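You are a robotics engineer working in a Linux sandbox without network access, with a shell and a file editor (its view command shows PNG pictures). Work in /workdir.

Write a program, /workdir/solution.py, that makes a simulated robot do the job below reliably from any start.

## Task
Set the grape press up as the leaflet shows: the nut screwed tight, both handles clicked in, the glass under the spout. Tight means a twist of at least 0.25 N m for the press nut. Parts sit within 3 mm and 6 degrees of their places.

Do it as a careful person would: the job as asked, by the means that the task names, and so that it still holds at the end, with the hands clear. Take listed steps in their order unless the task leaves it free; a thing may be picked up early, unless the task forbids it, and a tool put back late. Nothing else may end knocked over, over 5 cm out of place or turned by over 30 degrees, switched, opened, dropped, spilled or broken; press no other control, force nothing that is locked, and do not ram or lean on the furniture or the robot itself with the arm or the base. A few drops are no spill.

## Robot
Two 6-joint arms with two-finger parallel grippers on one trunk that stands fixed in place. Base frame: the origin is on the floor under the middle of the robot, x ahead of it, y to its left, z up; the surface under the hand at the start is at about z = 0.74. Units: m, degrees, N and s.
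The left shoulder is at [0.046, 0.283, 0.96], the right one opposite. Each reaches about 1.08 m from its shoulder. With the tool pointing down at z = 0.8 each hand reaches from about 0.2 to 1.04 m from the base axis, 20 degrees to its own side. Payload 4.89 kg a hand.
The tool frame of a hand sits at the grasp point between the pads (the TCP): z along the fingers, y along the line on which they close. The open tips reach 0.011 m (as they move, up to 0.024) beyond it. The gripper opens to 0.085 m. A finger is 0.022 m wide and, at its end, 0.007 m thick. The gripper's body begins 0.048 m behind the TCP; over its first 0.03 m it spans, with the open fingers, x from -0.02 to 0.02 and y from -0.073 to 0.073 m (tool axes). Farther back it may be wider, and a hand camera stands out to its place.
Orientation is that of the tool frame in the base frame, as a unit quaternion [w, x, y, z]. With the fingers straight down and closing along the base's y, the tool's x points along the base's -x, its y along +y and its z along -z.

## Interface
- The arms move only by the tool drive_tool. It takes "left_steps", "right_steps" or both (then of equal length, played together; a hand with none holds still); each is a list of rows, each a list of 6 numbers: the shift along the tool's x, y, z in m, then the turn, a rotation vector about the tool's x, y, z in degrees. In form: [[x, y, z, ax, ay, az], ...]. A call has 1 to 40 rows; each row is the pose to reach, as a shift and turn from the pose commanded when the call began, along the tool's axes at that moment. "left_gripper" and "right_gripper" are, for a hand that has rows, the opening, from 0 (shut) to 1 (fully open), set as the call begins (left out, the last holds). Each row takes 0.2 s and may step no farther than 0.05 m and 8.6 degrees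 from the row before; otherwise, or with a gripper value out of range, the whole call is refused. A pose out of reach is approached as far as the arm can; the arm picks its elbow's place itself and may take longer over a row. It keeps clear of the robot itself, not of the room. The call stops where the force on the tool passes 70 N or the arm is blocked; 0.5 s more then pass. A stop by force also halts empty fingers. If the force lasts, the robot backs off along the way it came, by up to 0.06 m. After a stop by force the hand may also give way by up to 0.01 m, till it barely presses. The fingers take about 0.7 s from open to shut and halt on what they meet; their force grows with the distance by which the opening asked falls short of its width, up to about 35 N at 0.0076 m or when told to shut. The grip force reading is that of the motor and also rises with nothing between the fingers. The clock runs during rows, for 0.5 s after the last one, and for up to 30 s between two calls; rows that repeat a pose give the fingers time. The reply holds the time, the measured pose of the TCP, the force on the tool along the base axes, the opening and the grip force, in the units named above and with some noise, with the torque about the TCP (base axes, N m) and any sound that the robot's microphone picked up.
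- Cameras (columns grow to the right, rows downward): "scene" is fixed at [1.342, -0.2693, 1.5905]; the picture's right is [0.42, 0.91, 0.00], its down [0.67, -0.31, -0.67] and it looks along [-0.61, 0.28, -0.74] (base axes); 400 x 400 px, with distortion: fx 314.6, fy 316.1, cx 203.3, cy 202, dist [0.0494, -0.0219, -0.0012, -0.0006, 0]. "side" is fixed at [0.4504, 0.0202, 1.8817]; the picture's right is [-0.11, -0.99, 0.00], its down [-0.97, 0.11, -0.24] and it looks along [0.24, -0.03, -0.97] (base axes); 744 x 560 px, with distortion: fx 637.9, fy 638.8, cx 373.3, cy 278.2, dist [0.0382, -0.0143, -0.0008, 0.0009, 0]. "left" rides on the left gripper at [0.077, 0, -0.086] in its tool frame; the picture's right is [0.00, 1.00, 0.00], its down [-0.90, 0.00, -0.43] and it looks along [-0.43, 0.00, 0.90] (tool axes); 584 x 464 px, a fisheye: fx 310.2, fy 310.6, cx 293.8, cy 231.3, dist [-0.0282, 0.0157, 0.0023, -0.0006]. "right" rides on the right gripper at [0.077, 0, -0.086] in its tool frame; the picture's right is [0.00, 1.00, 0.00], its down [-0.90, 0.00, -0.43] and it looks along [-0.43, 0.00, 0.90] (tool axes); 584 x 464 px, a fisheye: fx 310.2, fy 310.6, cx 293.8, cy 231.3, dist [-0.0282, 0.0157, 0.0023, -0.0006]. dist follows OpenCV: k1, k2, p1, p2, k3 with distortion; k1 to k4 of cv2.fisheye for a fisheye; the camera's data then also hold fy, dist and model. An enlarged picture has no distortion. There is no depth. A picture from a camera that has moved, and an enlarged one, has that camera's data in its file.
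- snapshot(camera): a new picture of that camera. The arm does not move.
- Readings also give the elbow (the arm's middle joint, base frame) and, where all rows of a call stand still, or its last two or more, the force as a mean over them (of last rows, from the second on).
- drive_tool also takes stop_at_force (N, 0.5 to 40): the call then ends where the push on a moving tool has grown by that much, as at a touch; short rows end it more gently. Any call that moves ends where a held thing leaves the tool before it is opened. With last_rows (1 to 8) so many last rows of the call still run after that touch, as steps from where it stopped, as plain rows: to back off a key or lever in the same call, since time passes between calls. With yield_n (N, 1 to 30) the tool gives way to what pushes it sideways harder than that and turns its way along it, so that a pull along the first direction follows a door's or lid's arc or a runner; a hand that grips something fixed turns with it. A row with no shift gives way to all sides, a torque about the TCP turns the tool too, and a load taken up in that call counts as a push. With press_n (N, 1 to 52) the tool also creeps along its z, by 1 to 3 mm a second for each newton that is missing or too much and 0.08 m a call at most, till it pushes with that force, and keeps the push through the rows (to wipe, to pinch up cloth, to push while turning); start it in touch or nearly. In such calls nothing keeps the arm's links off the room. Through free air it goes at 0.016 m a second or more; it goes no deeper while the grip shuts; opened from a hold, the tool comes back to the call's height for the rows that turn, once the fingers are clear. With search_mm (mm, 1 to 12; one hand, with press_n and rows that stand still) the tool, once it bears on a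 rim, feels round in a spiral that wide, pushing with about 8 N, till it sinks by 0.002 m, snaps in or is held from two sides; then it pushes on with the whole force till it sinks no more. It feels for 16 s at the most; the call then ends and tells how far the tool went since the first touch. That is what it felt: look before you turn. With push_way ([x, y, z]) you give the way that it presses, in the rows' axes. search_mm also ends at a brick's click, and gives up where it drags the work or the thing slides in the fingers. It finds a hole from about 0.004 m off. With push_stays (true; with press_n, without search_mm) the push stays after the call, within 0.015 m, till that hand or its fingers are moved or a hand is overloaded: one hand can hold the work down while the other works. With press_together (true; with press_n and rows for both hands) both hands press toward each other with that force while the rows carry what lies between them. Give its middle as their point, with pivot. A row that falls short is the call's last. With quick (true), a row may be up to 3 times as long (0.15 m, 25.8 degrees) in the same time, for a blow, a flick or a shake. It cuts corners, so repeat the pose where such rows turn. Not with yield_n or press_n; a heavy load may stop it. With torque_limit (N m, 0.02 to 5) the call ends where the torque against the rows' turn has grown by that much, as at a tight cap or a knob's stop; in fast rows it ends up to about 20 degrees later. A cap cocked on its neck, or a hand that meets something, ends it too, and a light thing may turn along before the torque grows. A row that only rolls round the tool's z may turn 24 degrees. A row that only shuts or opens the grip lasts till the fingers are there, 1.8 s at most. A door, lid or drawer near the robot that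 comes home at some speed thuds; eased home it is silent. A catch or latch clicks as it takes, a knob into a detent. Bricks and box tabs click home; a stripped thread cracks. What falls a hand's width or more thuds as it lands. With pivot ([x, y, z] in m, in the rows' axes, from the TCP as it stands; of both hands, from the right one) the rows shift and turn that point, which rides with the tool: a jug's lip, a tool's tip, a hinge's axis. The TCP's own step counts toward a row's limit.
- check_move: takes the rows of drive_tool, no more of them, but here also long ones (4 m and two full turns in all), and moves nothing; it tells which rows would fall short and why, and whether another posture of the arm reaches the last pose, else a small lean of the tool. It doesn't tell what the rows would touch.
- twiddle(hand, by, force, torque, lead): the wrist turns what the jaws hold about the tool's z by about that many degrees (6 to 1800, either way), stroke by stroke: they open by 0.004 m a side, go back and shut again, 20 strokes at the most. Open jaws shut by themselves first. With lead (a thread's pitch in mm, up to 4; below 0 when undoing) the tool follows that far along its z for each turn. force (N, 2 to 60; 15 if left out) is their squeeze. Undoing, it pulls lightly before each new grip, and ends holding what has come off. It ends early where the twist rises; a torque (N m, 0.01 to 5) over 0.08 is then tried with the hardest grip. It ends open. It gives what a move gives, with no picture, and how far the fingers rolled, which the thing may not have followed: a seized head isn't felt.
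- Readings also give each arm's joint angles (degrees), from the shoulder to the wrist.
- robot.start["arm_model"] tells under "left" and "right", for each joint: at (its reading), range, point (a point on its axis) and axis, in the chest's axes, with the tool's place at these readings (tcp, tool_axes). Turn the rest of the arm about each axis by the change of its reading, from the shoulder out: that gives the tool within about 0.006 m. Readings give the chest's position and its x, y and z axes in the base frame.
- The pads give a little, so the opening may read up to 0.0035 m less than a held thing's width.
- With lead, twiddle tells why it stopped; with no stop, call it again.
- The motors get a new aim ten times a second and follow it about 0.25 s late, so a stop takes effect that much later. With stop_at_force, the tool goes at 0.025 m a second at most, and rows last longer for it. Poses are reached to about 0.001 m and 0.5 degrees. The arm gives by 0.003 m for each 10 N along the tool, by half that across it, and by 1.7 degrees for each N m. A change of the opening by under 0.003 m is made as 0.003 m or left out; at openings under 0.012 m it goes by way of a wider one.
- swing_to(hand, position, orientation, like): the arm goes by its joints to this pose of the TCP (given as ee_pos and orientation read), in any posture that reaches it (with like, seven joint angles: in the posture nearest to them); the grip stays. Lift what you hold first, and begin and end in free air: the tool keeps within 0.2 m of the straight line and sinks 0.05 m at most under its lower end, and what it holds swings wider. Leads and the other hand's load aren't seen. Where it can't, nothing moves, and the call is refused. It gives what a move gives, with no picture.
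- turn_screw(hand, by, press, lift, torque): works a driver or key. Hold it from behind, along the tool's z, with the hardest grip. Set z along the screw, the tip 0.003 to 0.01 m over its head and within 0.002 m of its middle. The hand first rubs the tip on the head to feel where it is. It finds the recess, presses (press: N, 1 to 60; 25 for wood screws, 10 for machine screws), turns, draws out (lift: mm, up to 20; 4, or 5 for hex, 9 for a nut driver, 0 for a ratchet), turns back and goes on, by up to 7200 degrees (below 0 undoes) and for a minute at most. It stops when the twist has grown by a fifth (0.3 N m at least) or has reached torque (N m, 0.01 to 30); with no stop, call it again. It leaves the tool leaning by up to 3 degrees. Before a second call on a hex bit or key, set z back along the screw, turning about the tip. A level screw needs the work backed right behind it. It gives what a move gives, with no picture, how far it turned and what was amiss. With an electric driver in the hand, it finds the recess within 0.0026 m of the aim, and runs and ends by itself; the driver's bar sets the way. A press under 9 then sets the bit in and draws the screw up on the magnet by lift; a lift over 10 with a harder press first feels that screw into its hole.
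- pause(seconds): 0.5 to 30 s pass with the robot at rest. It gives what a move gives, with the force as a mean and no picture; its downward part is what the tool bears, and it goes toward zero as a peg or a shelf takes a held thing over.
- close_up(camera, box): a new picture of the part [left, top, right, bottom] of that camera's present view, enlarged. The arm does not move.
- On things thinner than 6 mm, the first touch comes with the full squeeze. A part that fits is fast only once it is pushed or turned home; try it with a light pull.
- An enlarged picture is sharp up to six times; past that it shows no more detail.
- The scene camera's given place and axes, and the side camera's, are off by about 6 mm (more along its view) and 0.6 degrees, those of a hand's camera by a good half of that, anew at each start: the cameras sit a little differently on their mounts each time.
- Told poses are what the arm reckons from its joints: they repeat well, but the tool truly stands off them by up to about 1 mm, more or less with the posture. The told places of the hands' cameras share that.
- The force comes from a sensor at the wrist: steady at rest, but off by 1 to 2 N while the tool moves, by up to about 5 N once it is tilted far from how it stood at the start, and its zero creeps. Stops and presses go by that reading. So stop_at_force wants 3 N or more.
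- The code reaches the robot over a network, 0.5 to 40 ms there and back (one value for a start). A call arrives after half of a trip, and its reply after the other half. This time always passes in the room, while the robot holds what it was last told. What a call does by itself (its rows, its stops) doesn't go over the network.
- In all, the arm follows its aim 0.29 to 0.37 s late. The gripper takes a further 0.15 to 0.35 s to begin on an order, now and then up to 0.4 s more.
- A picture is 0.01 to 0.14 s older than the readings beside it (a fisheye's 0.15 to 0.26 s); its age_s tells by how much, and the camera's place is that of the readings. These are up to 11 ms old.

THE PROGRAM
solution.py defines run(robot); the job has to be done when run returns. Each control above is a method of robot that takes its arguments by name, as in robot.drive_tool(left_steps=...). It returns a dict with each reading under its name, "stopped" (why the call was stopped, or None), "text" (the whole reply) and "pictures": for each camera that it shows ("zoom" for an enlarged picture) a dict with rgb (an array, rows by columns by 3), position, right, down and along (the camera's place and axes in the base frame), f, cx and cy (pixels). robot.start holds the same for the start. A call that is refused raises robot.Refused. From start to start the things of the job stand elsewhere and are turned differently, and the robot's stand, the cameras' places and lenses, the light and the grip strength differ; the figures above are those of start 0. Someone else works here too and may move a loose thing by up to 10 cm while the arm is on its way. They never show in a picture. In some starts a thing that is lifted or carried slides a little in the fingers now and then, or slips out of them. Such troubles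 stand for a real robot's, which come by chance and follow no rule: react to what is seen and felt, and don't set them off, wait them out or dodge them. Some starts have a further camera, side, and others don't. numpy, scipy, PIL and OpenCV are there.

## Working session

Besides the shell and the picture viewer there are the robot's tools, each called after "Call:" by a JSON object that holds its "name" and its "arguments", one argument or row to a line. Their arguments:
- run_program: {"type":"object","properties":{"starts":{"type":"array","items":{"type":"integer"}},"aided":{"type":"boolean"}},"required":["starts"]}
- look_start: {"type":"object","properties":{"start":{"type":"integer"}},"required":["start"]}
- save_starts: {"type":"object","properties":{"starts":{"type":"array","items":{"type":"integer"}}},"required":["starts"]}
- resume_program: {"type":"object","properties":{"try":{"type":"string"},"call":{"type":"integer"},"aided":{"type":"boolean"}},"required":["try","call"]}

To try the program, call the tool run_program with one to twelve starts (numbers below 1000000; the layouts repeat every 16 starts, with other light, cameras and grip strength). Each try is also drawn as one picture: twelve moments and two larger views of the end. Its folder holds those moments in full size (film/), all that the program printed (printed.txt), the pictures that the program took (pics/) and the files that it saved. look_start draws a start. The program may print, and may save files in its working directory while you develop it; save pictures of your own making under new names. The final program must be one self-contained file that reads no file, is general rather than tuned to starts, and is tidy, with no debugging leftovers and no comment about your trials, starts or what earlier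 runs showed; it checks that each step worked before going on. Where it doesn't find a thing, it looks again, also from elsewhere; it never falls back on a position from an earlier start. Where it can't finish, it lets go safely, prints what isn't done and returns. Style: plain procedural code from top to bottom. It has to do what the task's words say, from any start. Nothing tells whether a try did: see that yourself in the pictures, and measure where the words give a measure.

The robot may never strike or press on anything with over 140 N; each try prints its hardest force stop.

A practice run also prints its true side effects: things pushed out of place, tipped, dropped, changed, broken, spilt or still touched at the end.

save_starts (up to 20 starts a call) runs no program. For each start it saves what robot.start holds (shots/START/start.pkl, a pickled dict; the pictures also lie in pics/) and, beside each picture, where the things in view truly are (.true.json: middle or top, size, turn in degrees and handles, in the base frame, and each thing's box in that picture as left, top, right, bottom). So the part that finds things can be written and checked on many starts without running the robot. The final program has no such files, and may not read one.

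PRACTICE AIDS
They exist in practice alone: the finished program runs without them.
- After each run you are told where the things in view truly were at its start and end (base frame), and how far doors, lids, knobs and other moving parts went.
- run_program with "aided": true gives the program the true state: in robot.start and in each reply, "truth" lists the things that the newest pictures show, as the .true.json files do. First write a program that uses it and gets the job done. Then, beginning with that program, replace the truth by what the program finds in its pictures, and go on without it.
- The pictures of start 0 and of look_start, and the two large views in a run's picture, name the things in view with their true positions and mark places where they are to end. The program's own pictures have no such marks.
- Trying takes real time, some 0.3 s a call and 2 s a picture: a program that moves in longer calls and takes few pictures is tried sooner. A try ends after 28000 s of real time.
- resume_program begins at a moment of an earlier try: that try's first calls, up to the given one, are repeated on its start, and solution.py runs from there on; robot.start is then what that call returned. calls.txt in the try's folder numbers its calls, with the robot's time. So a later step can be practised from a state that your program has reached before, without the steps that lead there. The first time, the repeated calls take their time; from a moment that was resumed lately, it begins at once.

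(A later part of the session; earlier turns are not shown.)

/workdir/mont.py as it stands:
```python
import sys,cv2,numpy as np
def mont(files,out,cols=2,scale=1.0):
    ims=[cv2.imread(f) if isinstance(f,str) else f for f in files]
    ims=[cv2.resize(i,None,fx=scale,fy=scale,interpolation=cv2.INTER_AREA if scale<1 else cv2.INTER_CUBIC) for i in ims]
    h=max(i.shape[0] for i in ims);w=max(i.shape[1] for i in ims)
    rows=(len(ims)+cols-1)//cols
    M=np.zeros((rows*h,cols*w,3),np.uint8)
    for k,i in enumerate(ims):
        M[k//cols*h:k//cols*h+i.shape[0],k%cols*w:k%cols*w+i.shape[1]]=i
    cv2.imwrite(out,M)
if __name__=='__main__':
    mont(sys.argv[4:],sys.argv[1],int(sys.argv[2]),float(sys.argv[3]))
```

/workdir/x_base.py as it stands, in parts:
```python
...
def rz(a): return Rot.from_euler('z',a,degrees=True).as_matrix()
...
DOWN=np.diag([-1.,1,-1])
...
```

View /workdir/v/a.png

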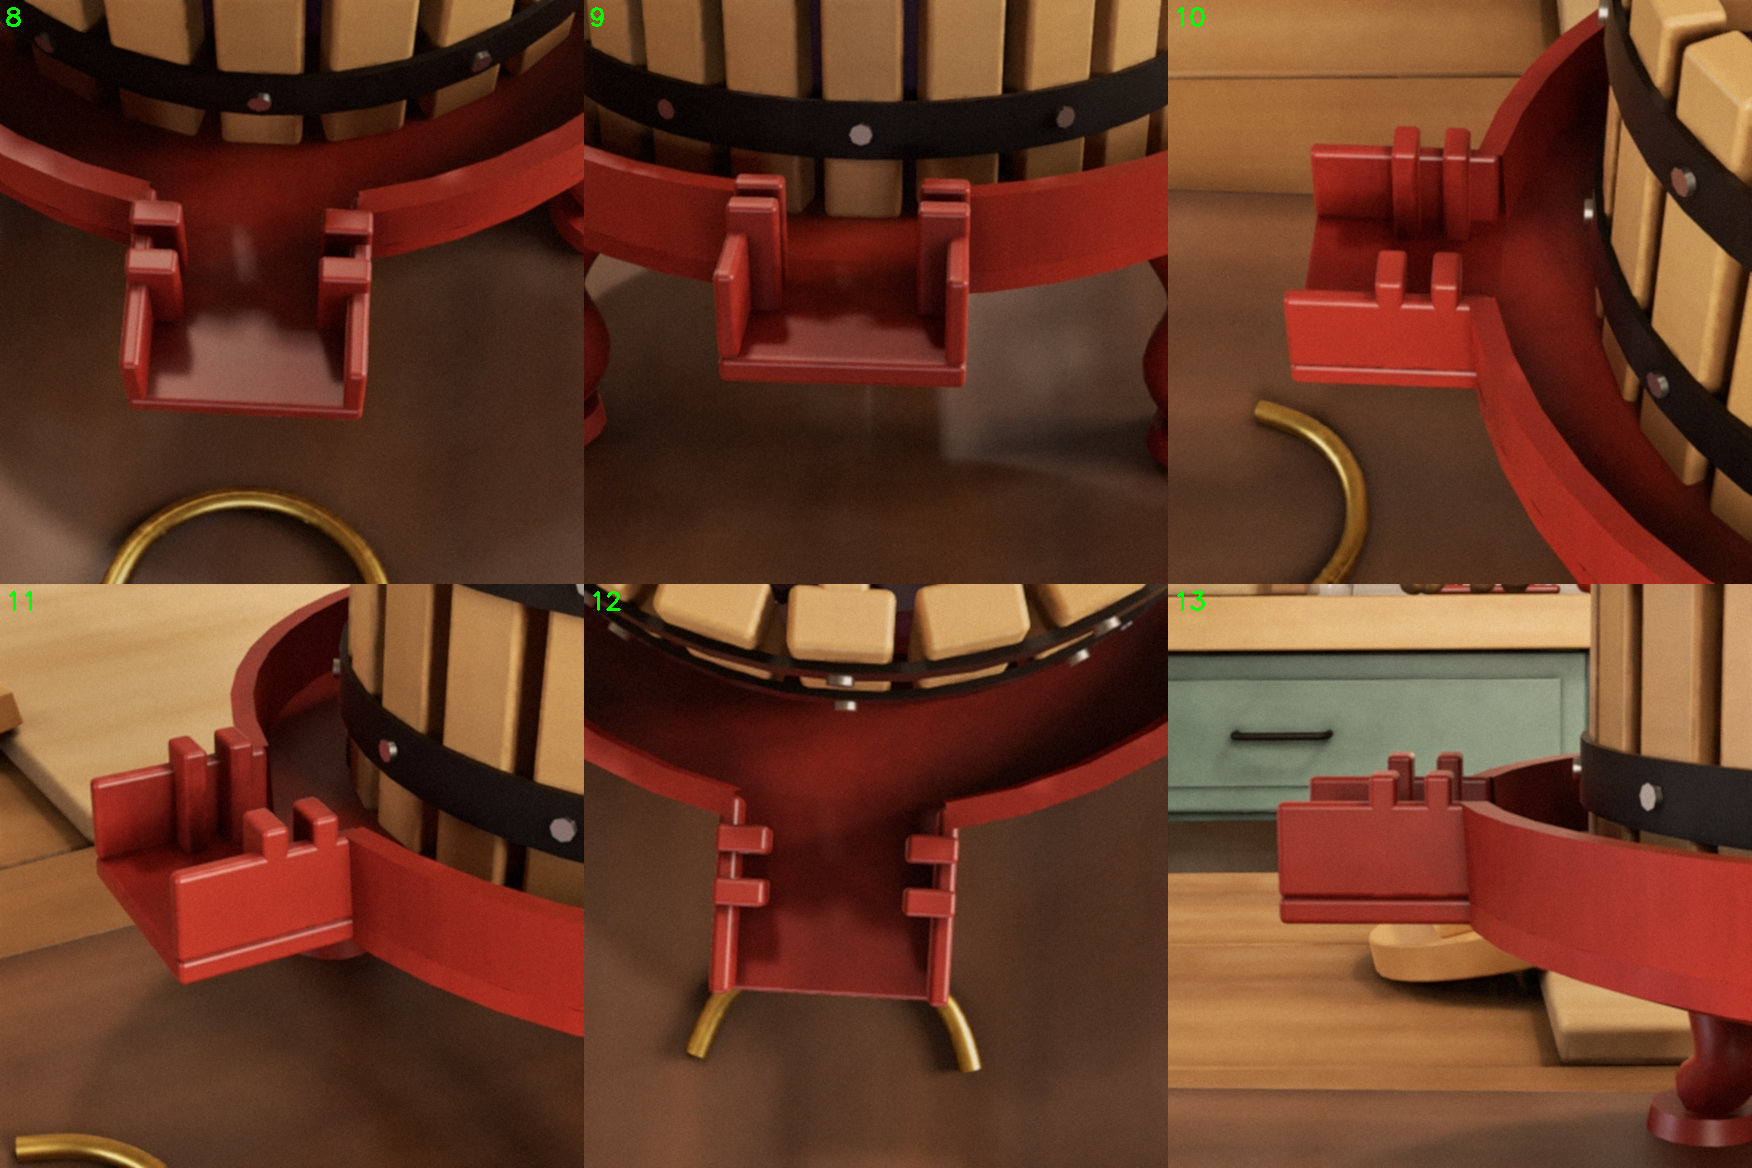

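View /workdir/v/b.png

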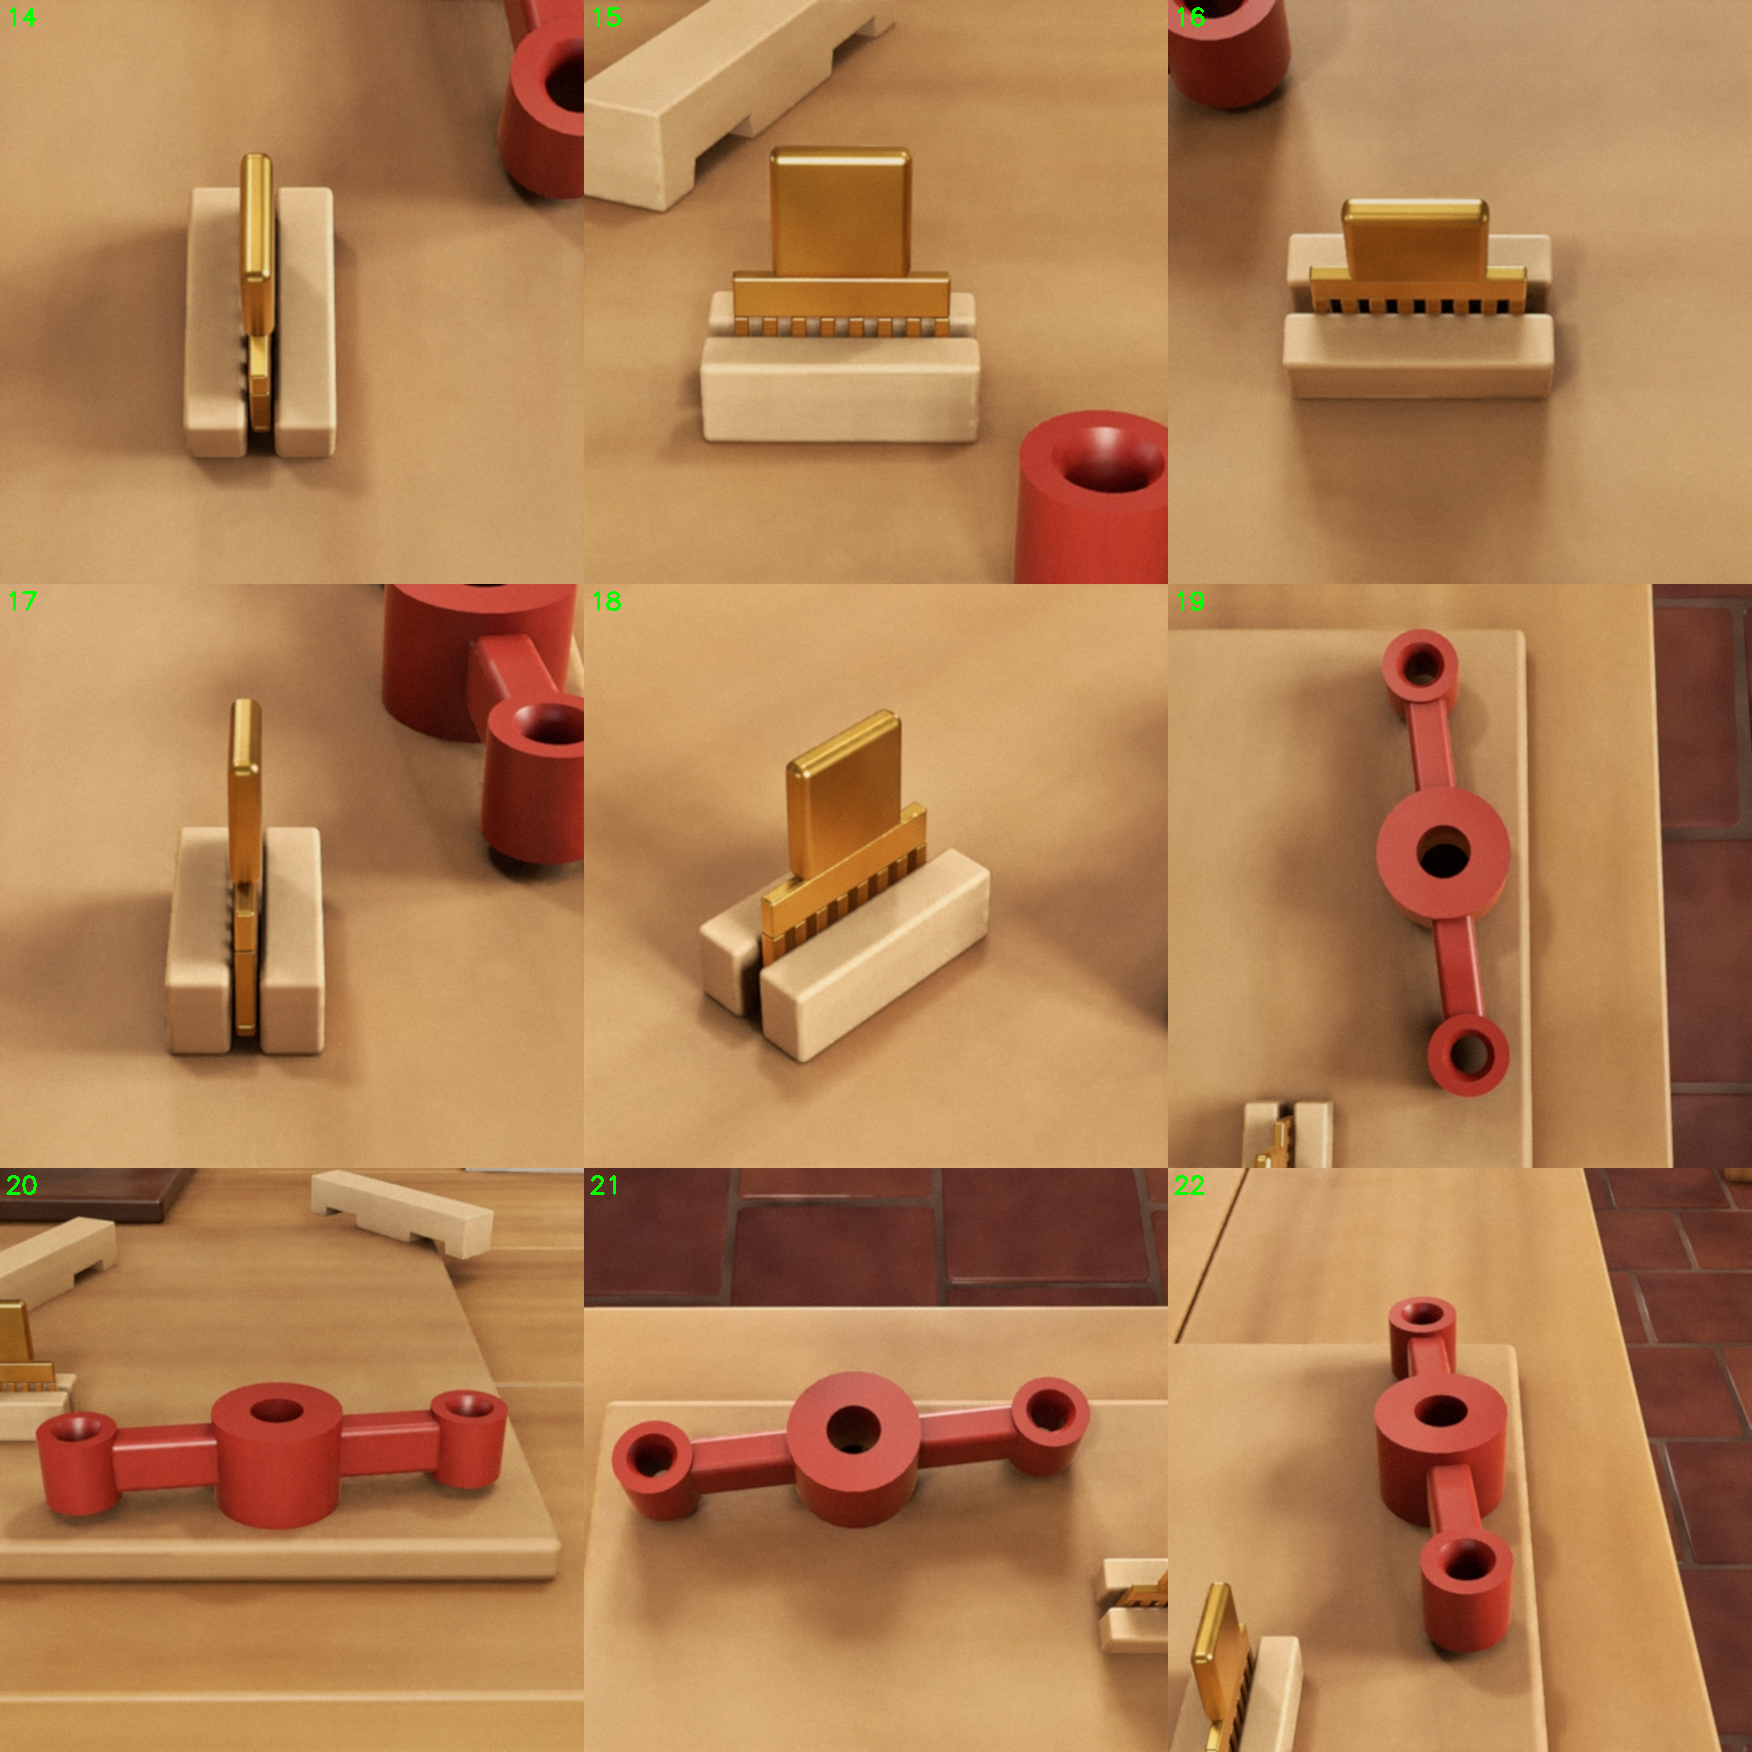

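View /workdir/v/c.png

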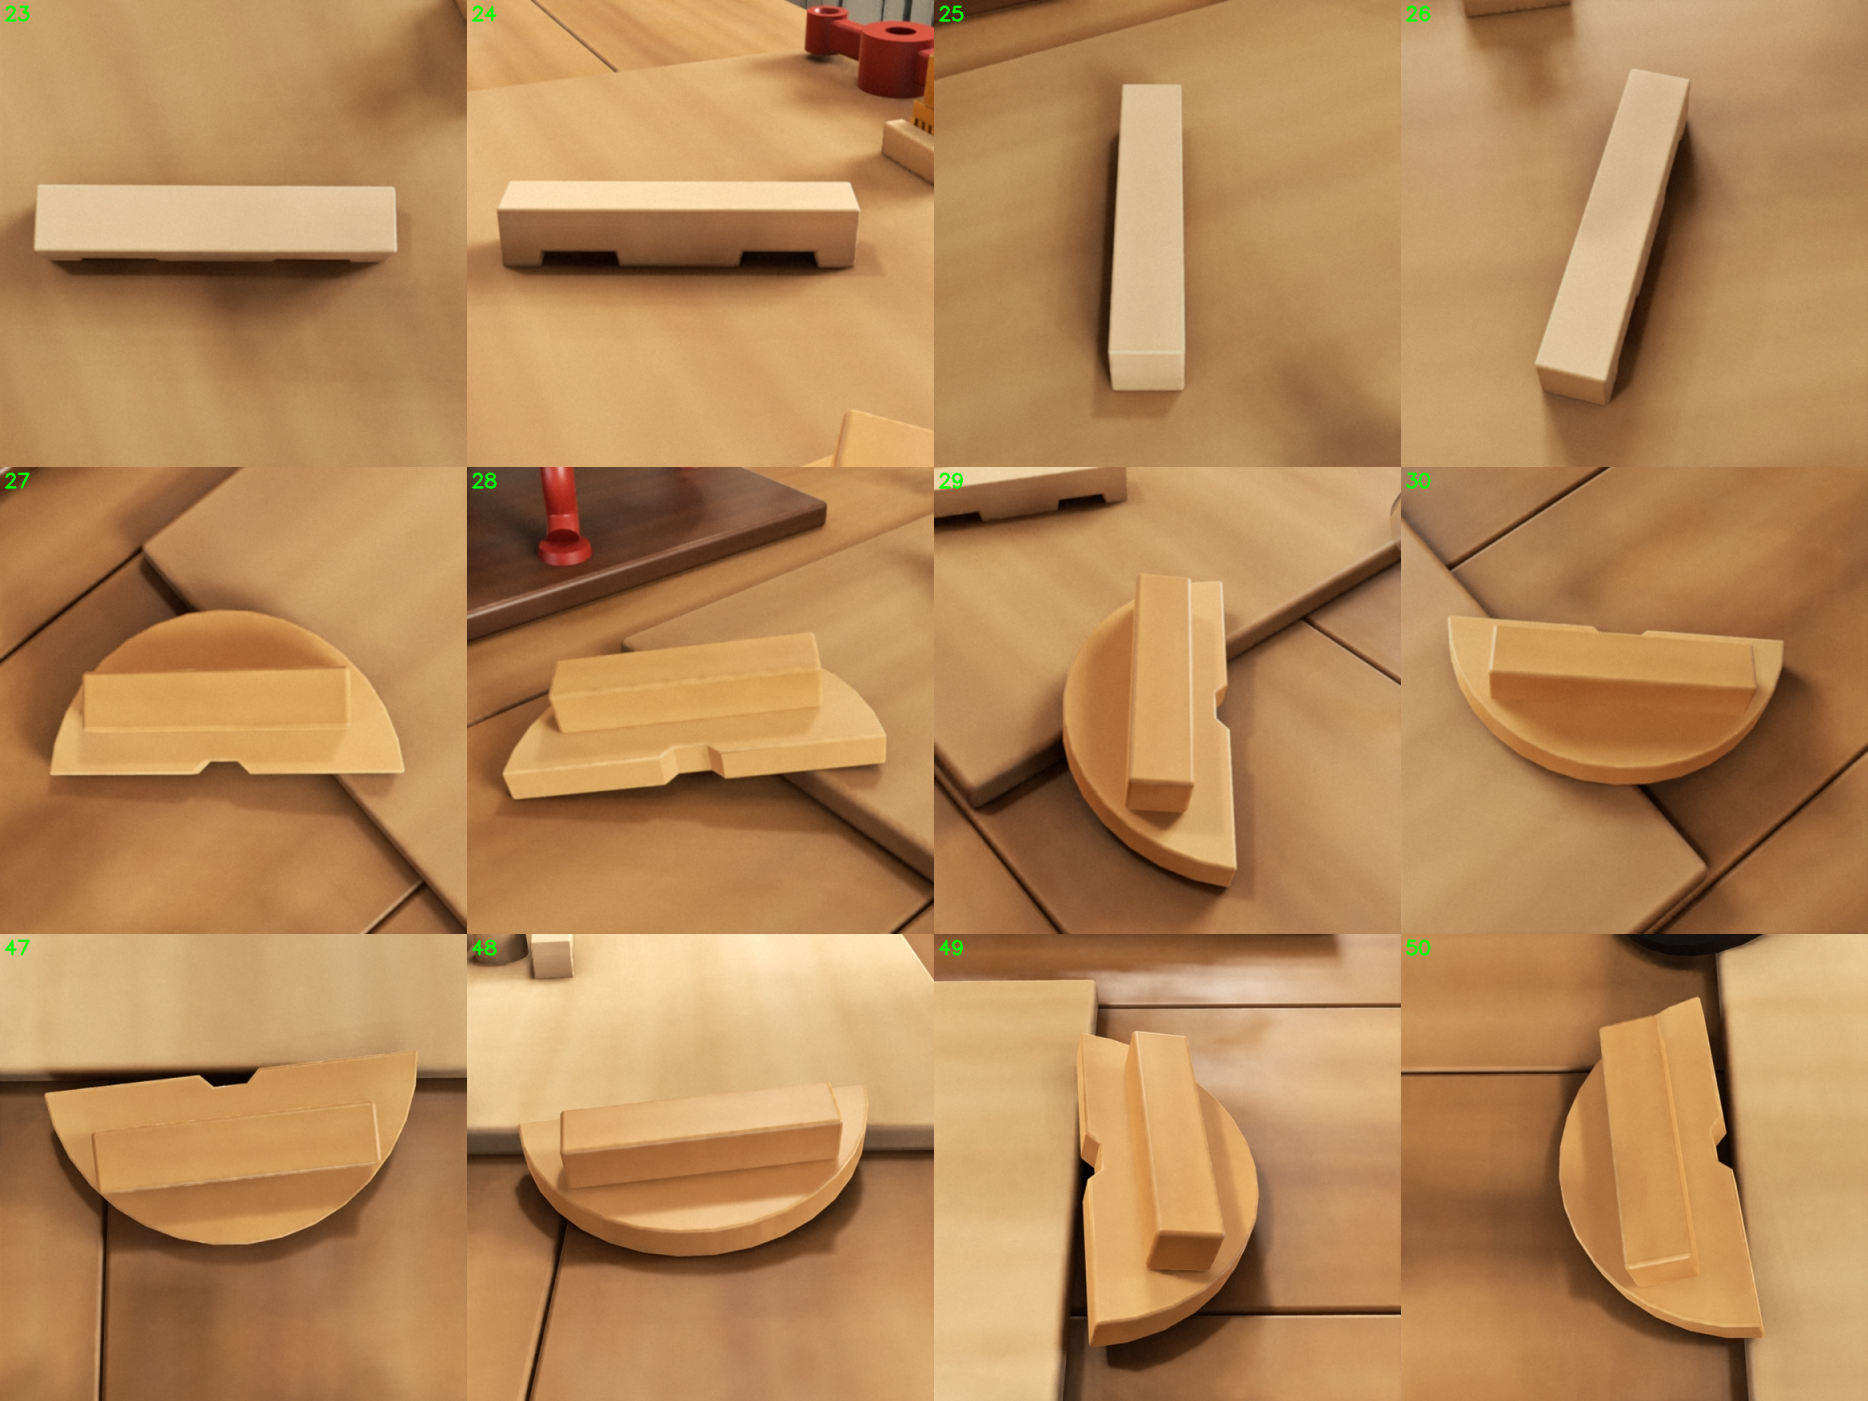

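View /workdir/v/d.png

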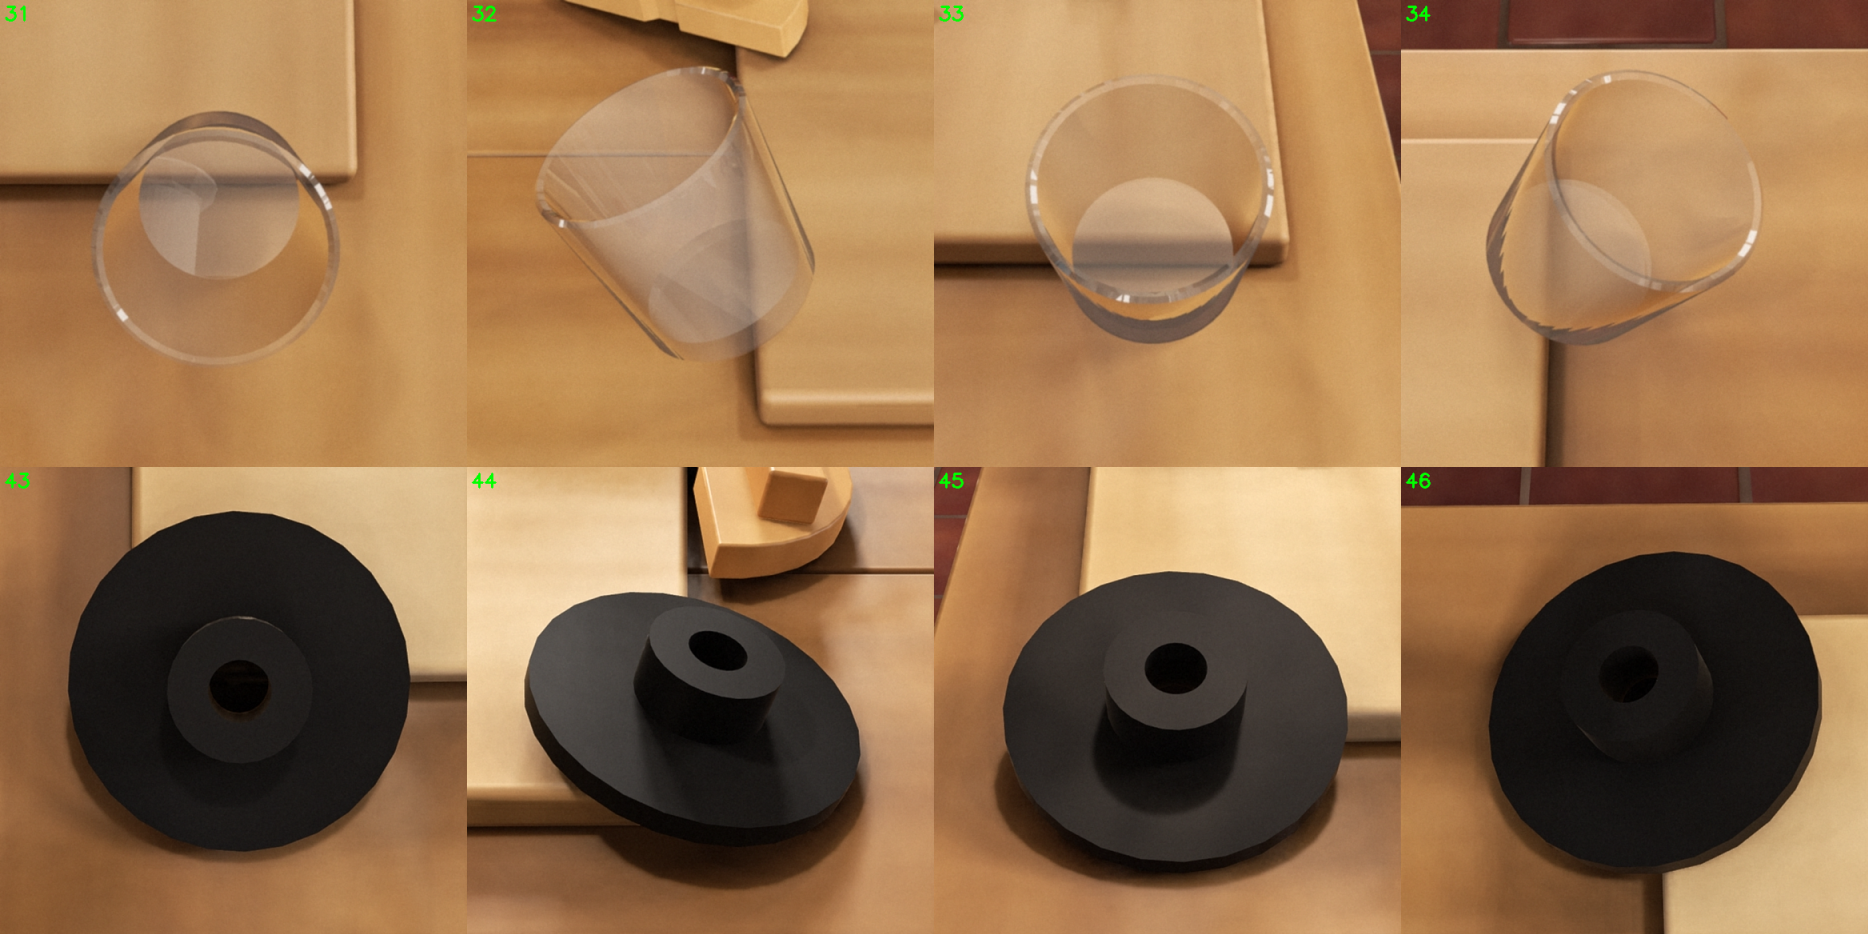

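View /workdir/v/e.png

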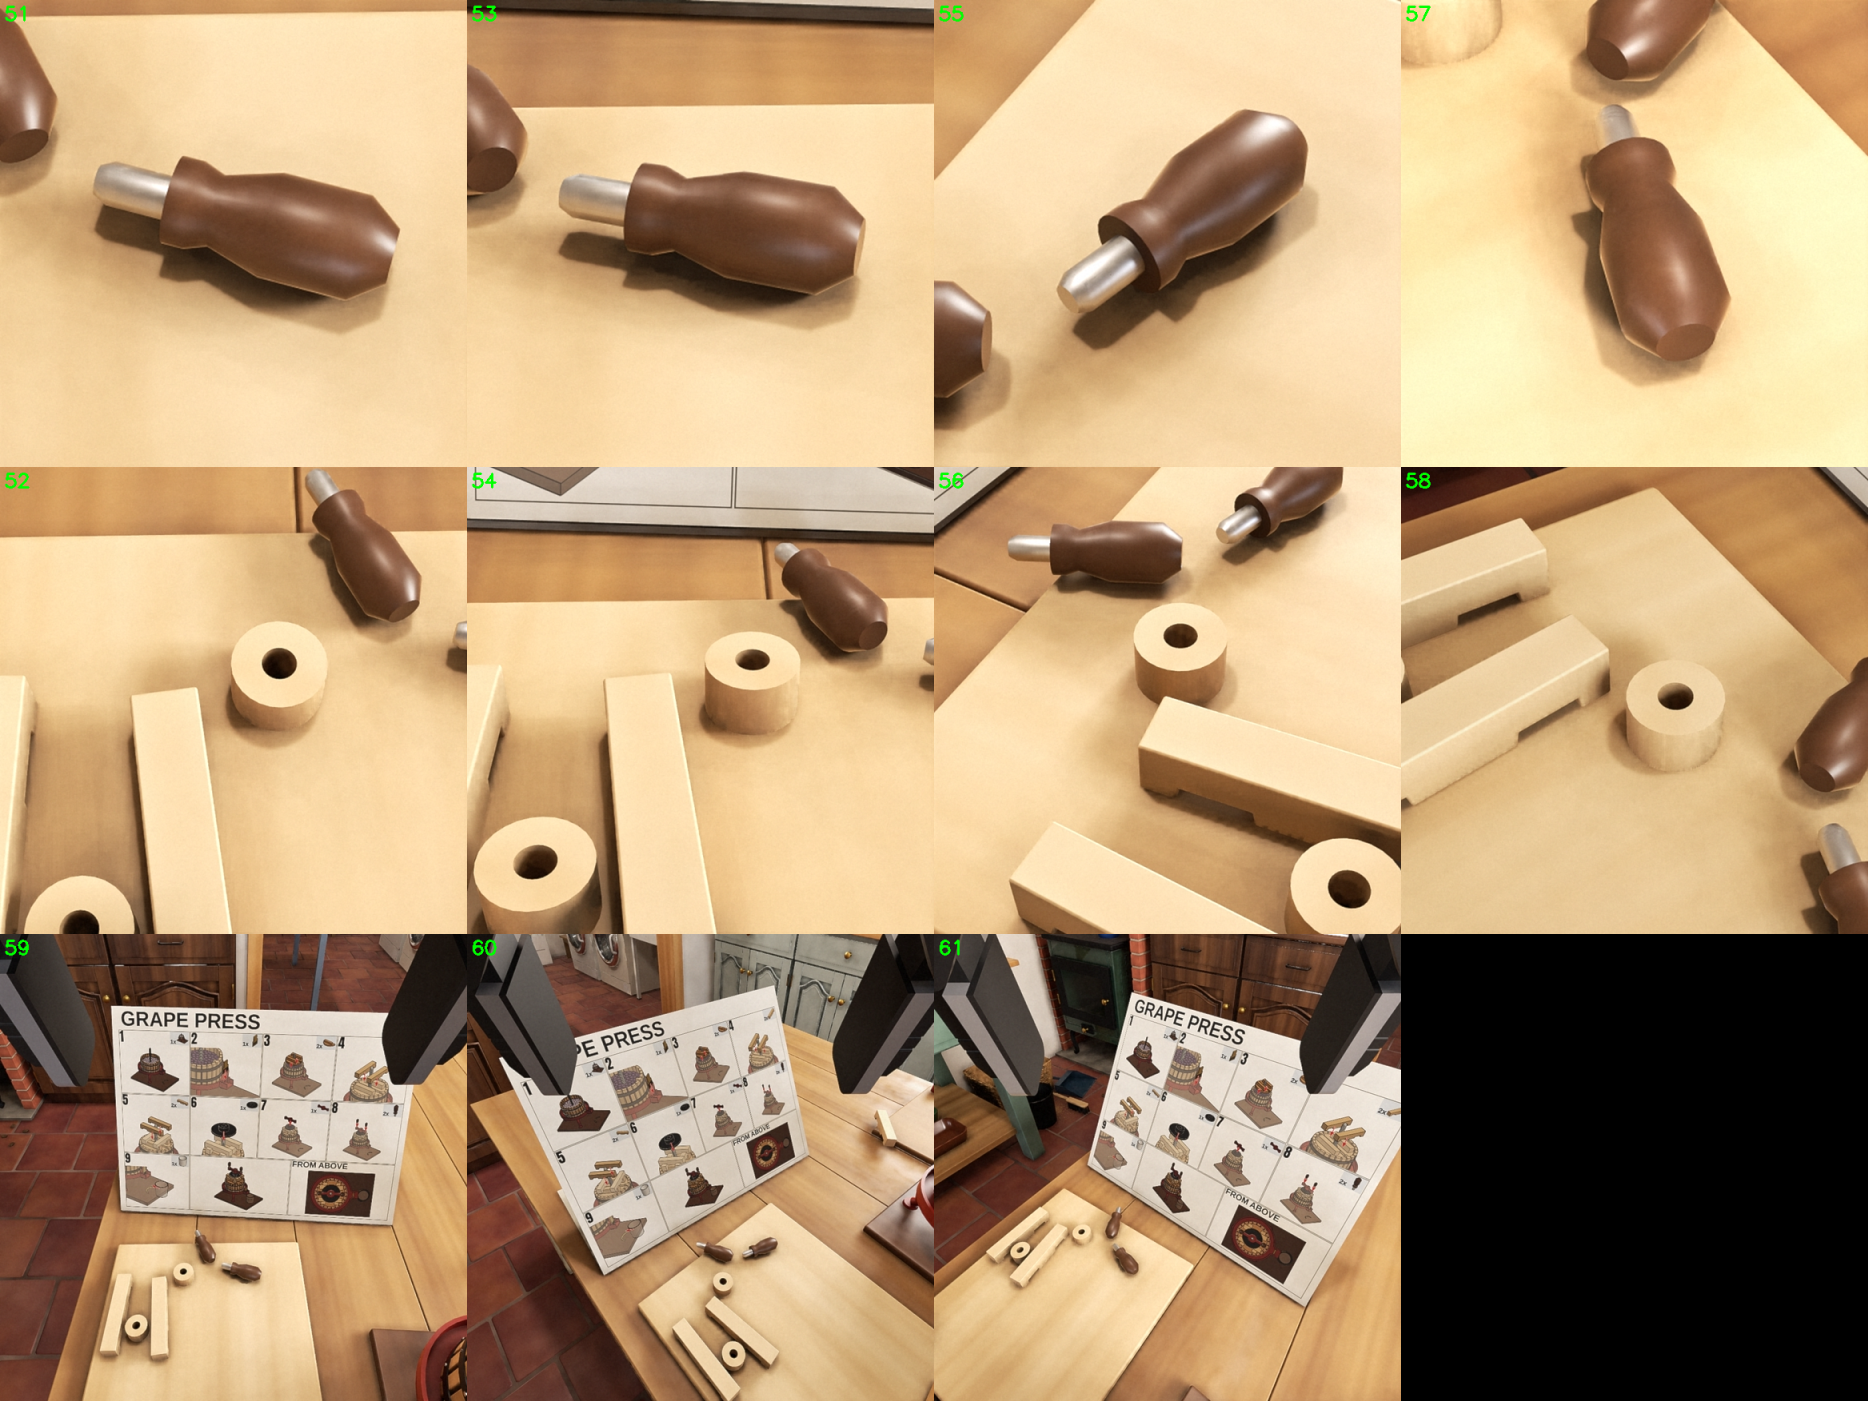

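```bash
cd /workdir
cat > tri.py <<'EOF'
import pickle,numpy as np
P=pickle.load(open('runs/004_start0/pics.pkl','rb'))
def ray(i,x,y,flip=True):
    p=P[i]
    if flip:x,y=583-x,583-y
    d=p['along']+p['right']*(x-p['cx'])/p['f']+p['down']*(y-p['cy'])/p['f']
    return p['position'],d/np.linalg.norm(d)
def tri(*obs):
    A=np.zeros((3,3));b=np.zeros(3)
    for o in obs:
        c,d=ray(*o);M=np.eye(3)-np.outer(d,d);A+=M;b+=M@c
    X=np.linalg.solve(A,b)
    return X,[round(1000*np.linalg.norm(np.cross(X-ray(*o)[0],ray(*o)[1])),1) for o in obs]
def onz(i,x,y,z):
    c,d=ray(i,x,y);return c+d*(z-c[2])/d[2]
if __name__=='__main__':
    a=np.radians(177);R=np.array([[np.cos(a),np.sin(a),0],[-np.sin(a),np.cos(a),0],[0,0,1]])
    o=np.array([0.666,-0.011,0.74])-0.04*R[0]
    def show(n,*obs):
        X,e=tri(*obs);print(n,np.round(R@(X-o)*1000,1),e)
    show('wall front top R',(8,366,380),(9,968-584,278),(10,1286-1168,293),(11,176,880-584),(13,1279-1168,803-584))
    show('front bottom R',(8,362,417),(9,965-584,386),(10,1293-1168,381),(11,183,982-584),(13,1281-1168,921-584))
    show('post fr top centre',(8,345,267),(9,945-584,205),(10,1392-1168,261),(11,264,820-584),(12,930-584,902-584),(13,1385-1168,775-584))
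    show('post rr top centre',(8,348,218),(9,946-584,185),(10,1447-1168,263),(11,314,808-584),(12,932-584,849-584),(13,1440-1168,773-584))
    show('post fl top centre',(8,152,260),(9,754-584,201),(10,1407-1168,135),(11,187,745-584),(12,742-584,892-584),(13,1402-1168,756-584))
    show('arc end L',(10,1258-1168,410),(11,15,1148-584),(12,695-584,1054-584))
    show('stave0 bottom R',(8,302,143),(9,901-584,218))
    show('rivet',(8,258,102),(9,861-584,134),(10,1588-1168,212),(11,336,666-584),(12,845-584,706-584),(13,1576-1168,768-584))
    print(onz(12,788-584,650-584,0.885),onz(12,893-584,660-584,0.885))
import cv2
from mont import mont
def fl(i):
    im=cv2.cvtColor(P[i]['rgb'],cv2.COLOR_RGB2BGR)[::-1,::-1].copy();cv2.putText(im,str(i),(5,25),0,0.8,(0,255,0),2);return im
if __name__=='__main__': mont([fl(i) for i in (3,6,7)],'v/a.png',3)
EOF
python3 tri.py
```

```text
wall front top R [118.2  13.2  92.9] [np.float64(3.5), np.float64(2.3), np.float64(2.2), np.float64(1.4), np.float64(2.1)]
front bottom R [117.9  13.6  75.5] [np.float64(4.1), np.float64(2.2), np.float64(3.0), np.float64(0.9), np.float64(2.4)]
post fr top centre [101.9   9.3  96.3] [np.float64(3.1), np.float64(1.7), np.float64(3.1), np.float64(1.8), np.float64(3.5), np.float64(2.9)]
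post rr top centre [94.   9.2 96.3] [np.float64(3.1), np.float64(1.2), np.float64(3.1), np.float64(1.6), np.float64(3.4), np.float64(2.6)]
post fl top centre [101.9 -18.6  96.4] [np.float64(2.9), np.float64(1.5), np.float64(2.8), np.float64(1.7), np.float64(3.5), np.float64(2.7)]
arc end L [134.3 -31.2  14.1] [np.float64(3.0), np.float64(1.7), np.float64(3.8)]
stave0 bottom R [67.8  1.1 78.5] [np.float64(0.1), np.float64(0.1)]
rivet [75.6 -5.9 99. ] [np.float64(2.3), np.float64(1.6), np.float64(6.0), np.float64(11.6), np.float64(5.0), np.float64(4.1)]
[0.63833729 0.00183042 0.885     ] [ 0.63717864 -0.01091414  0.885     ]
```

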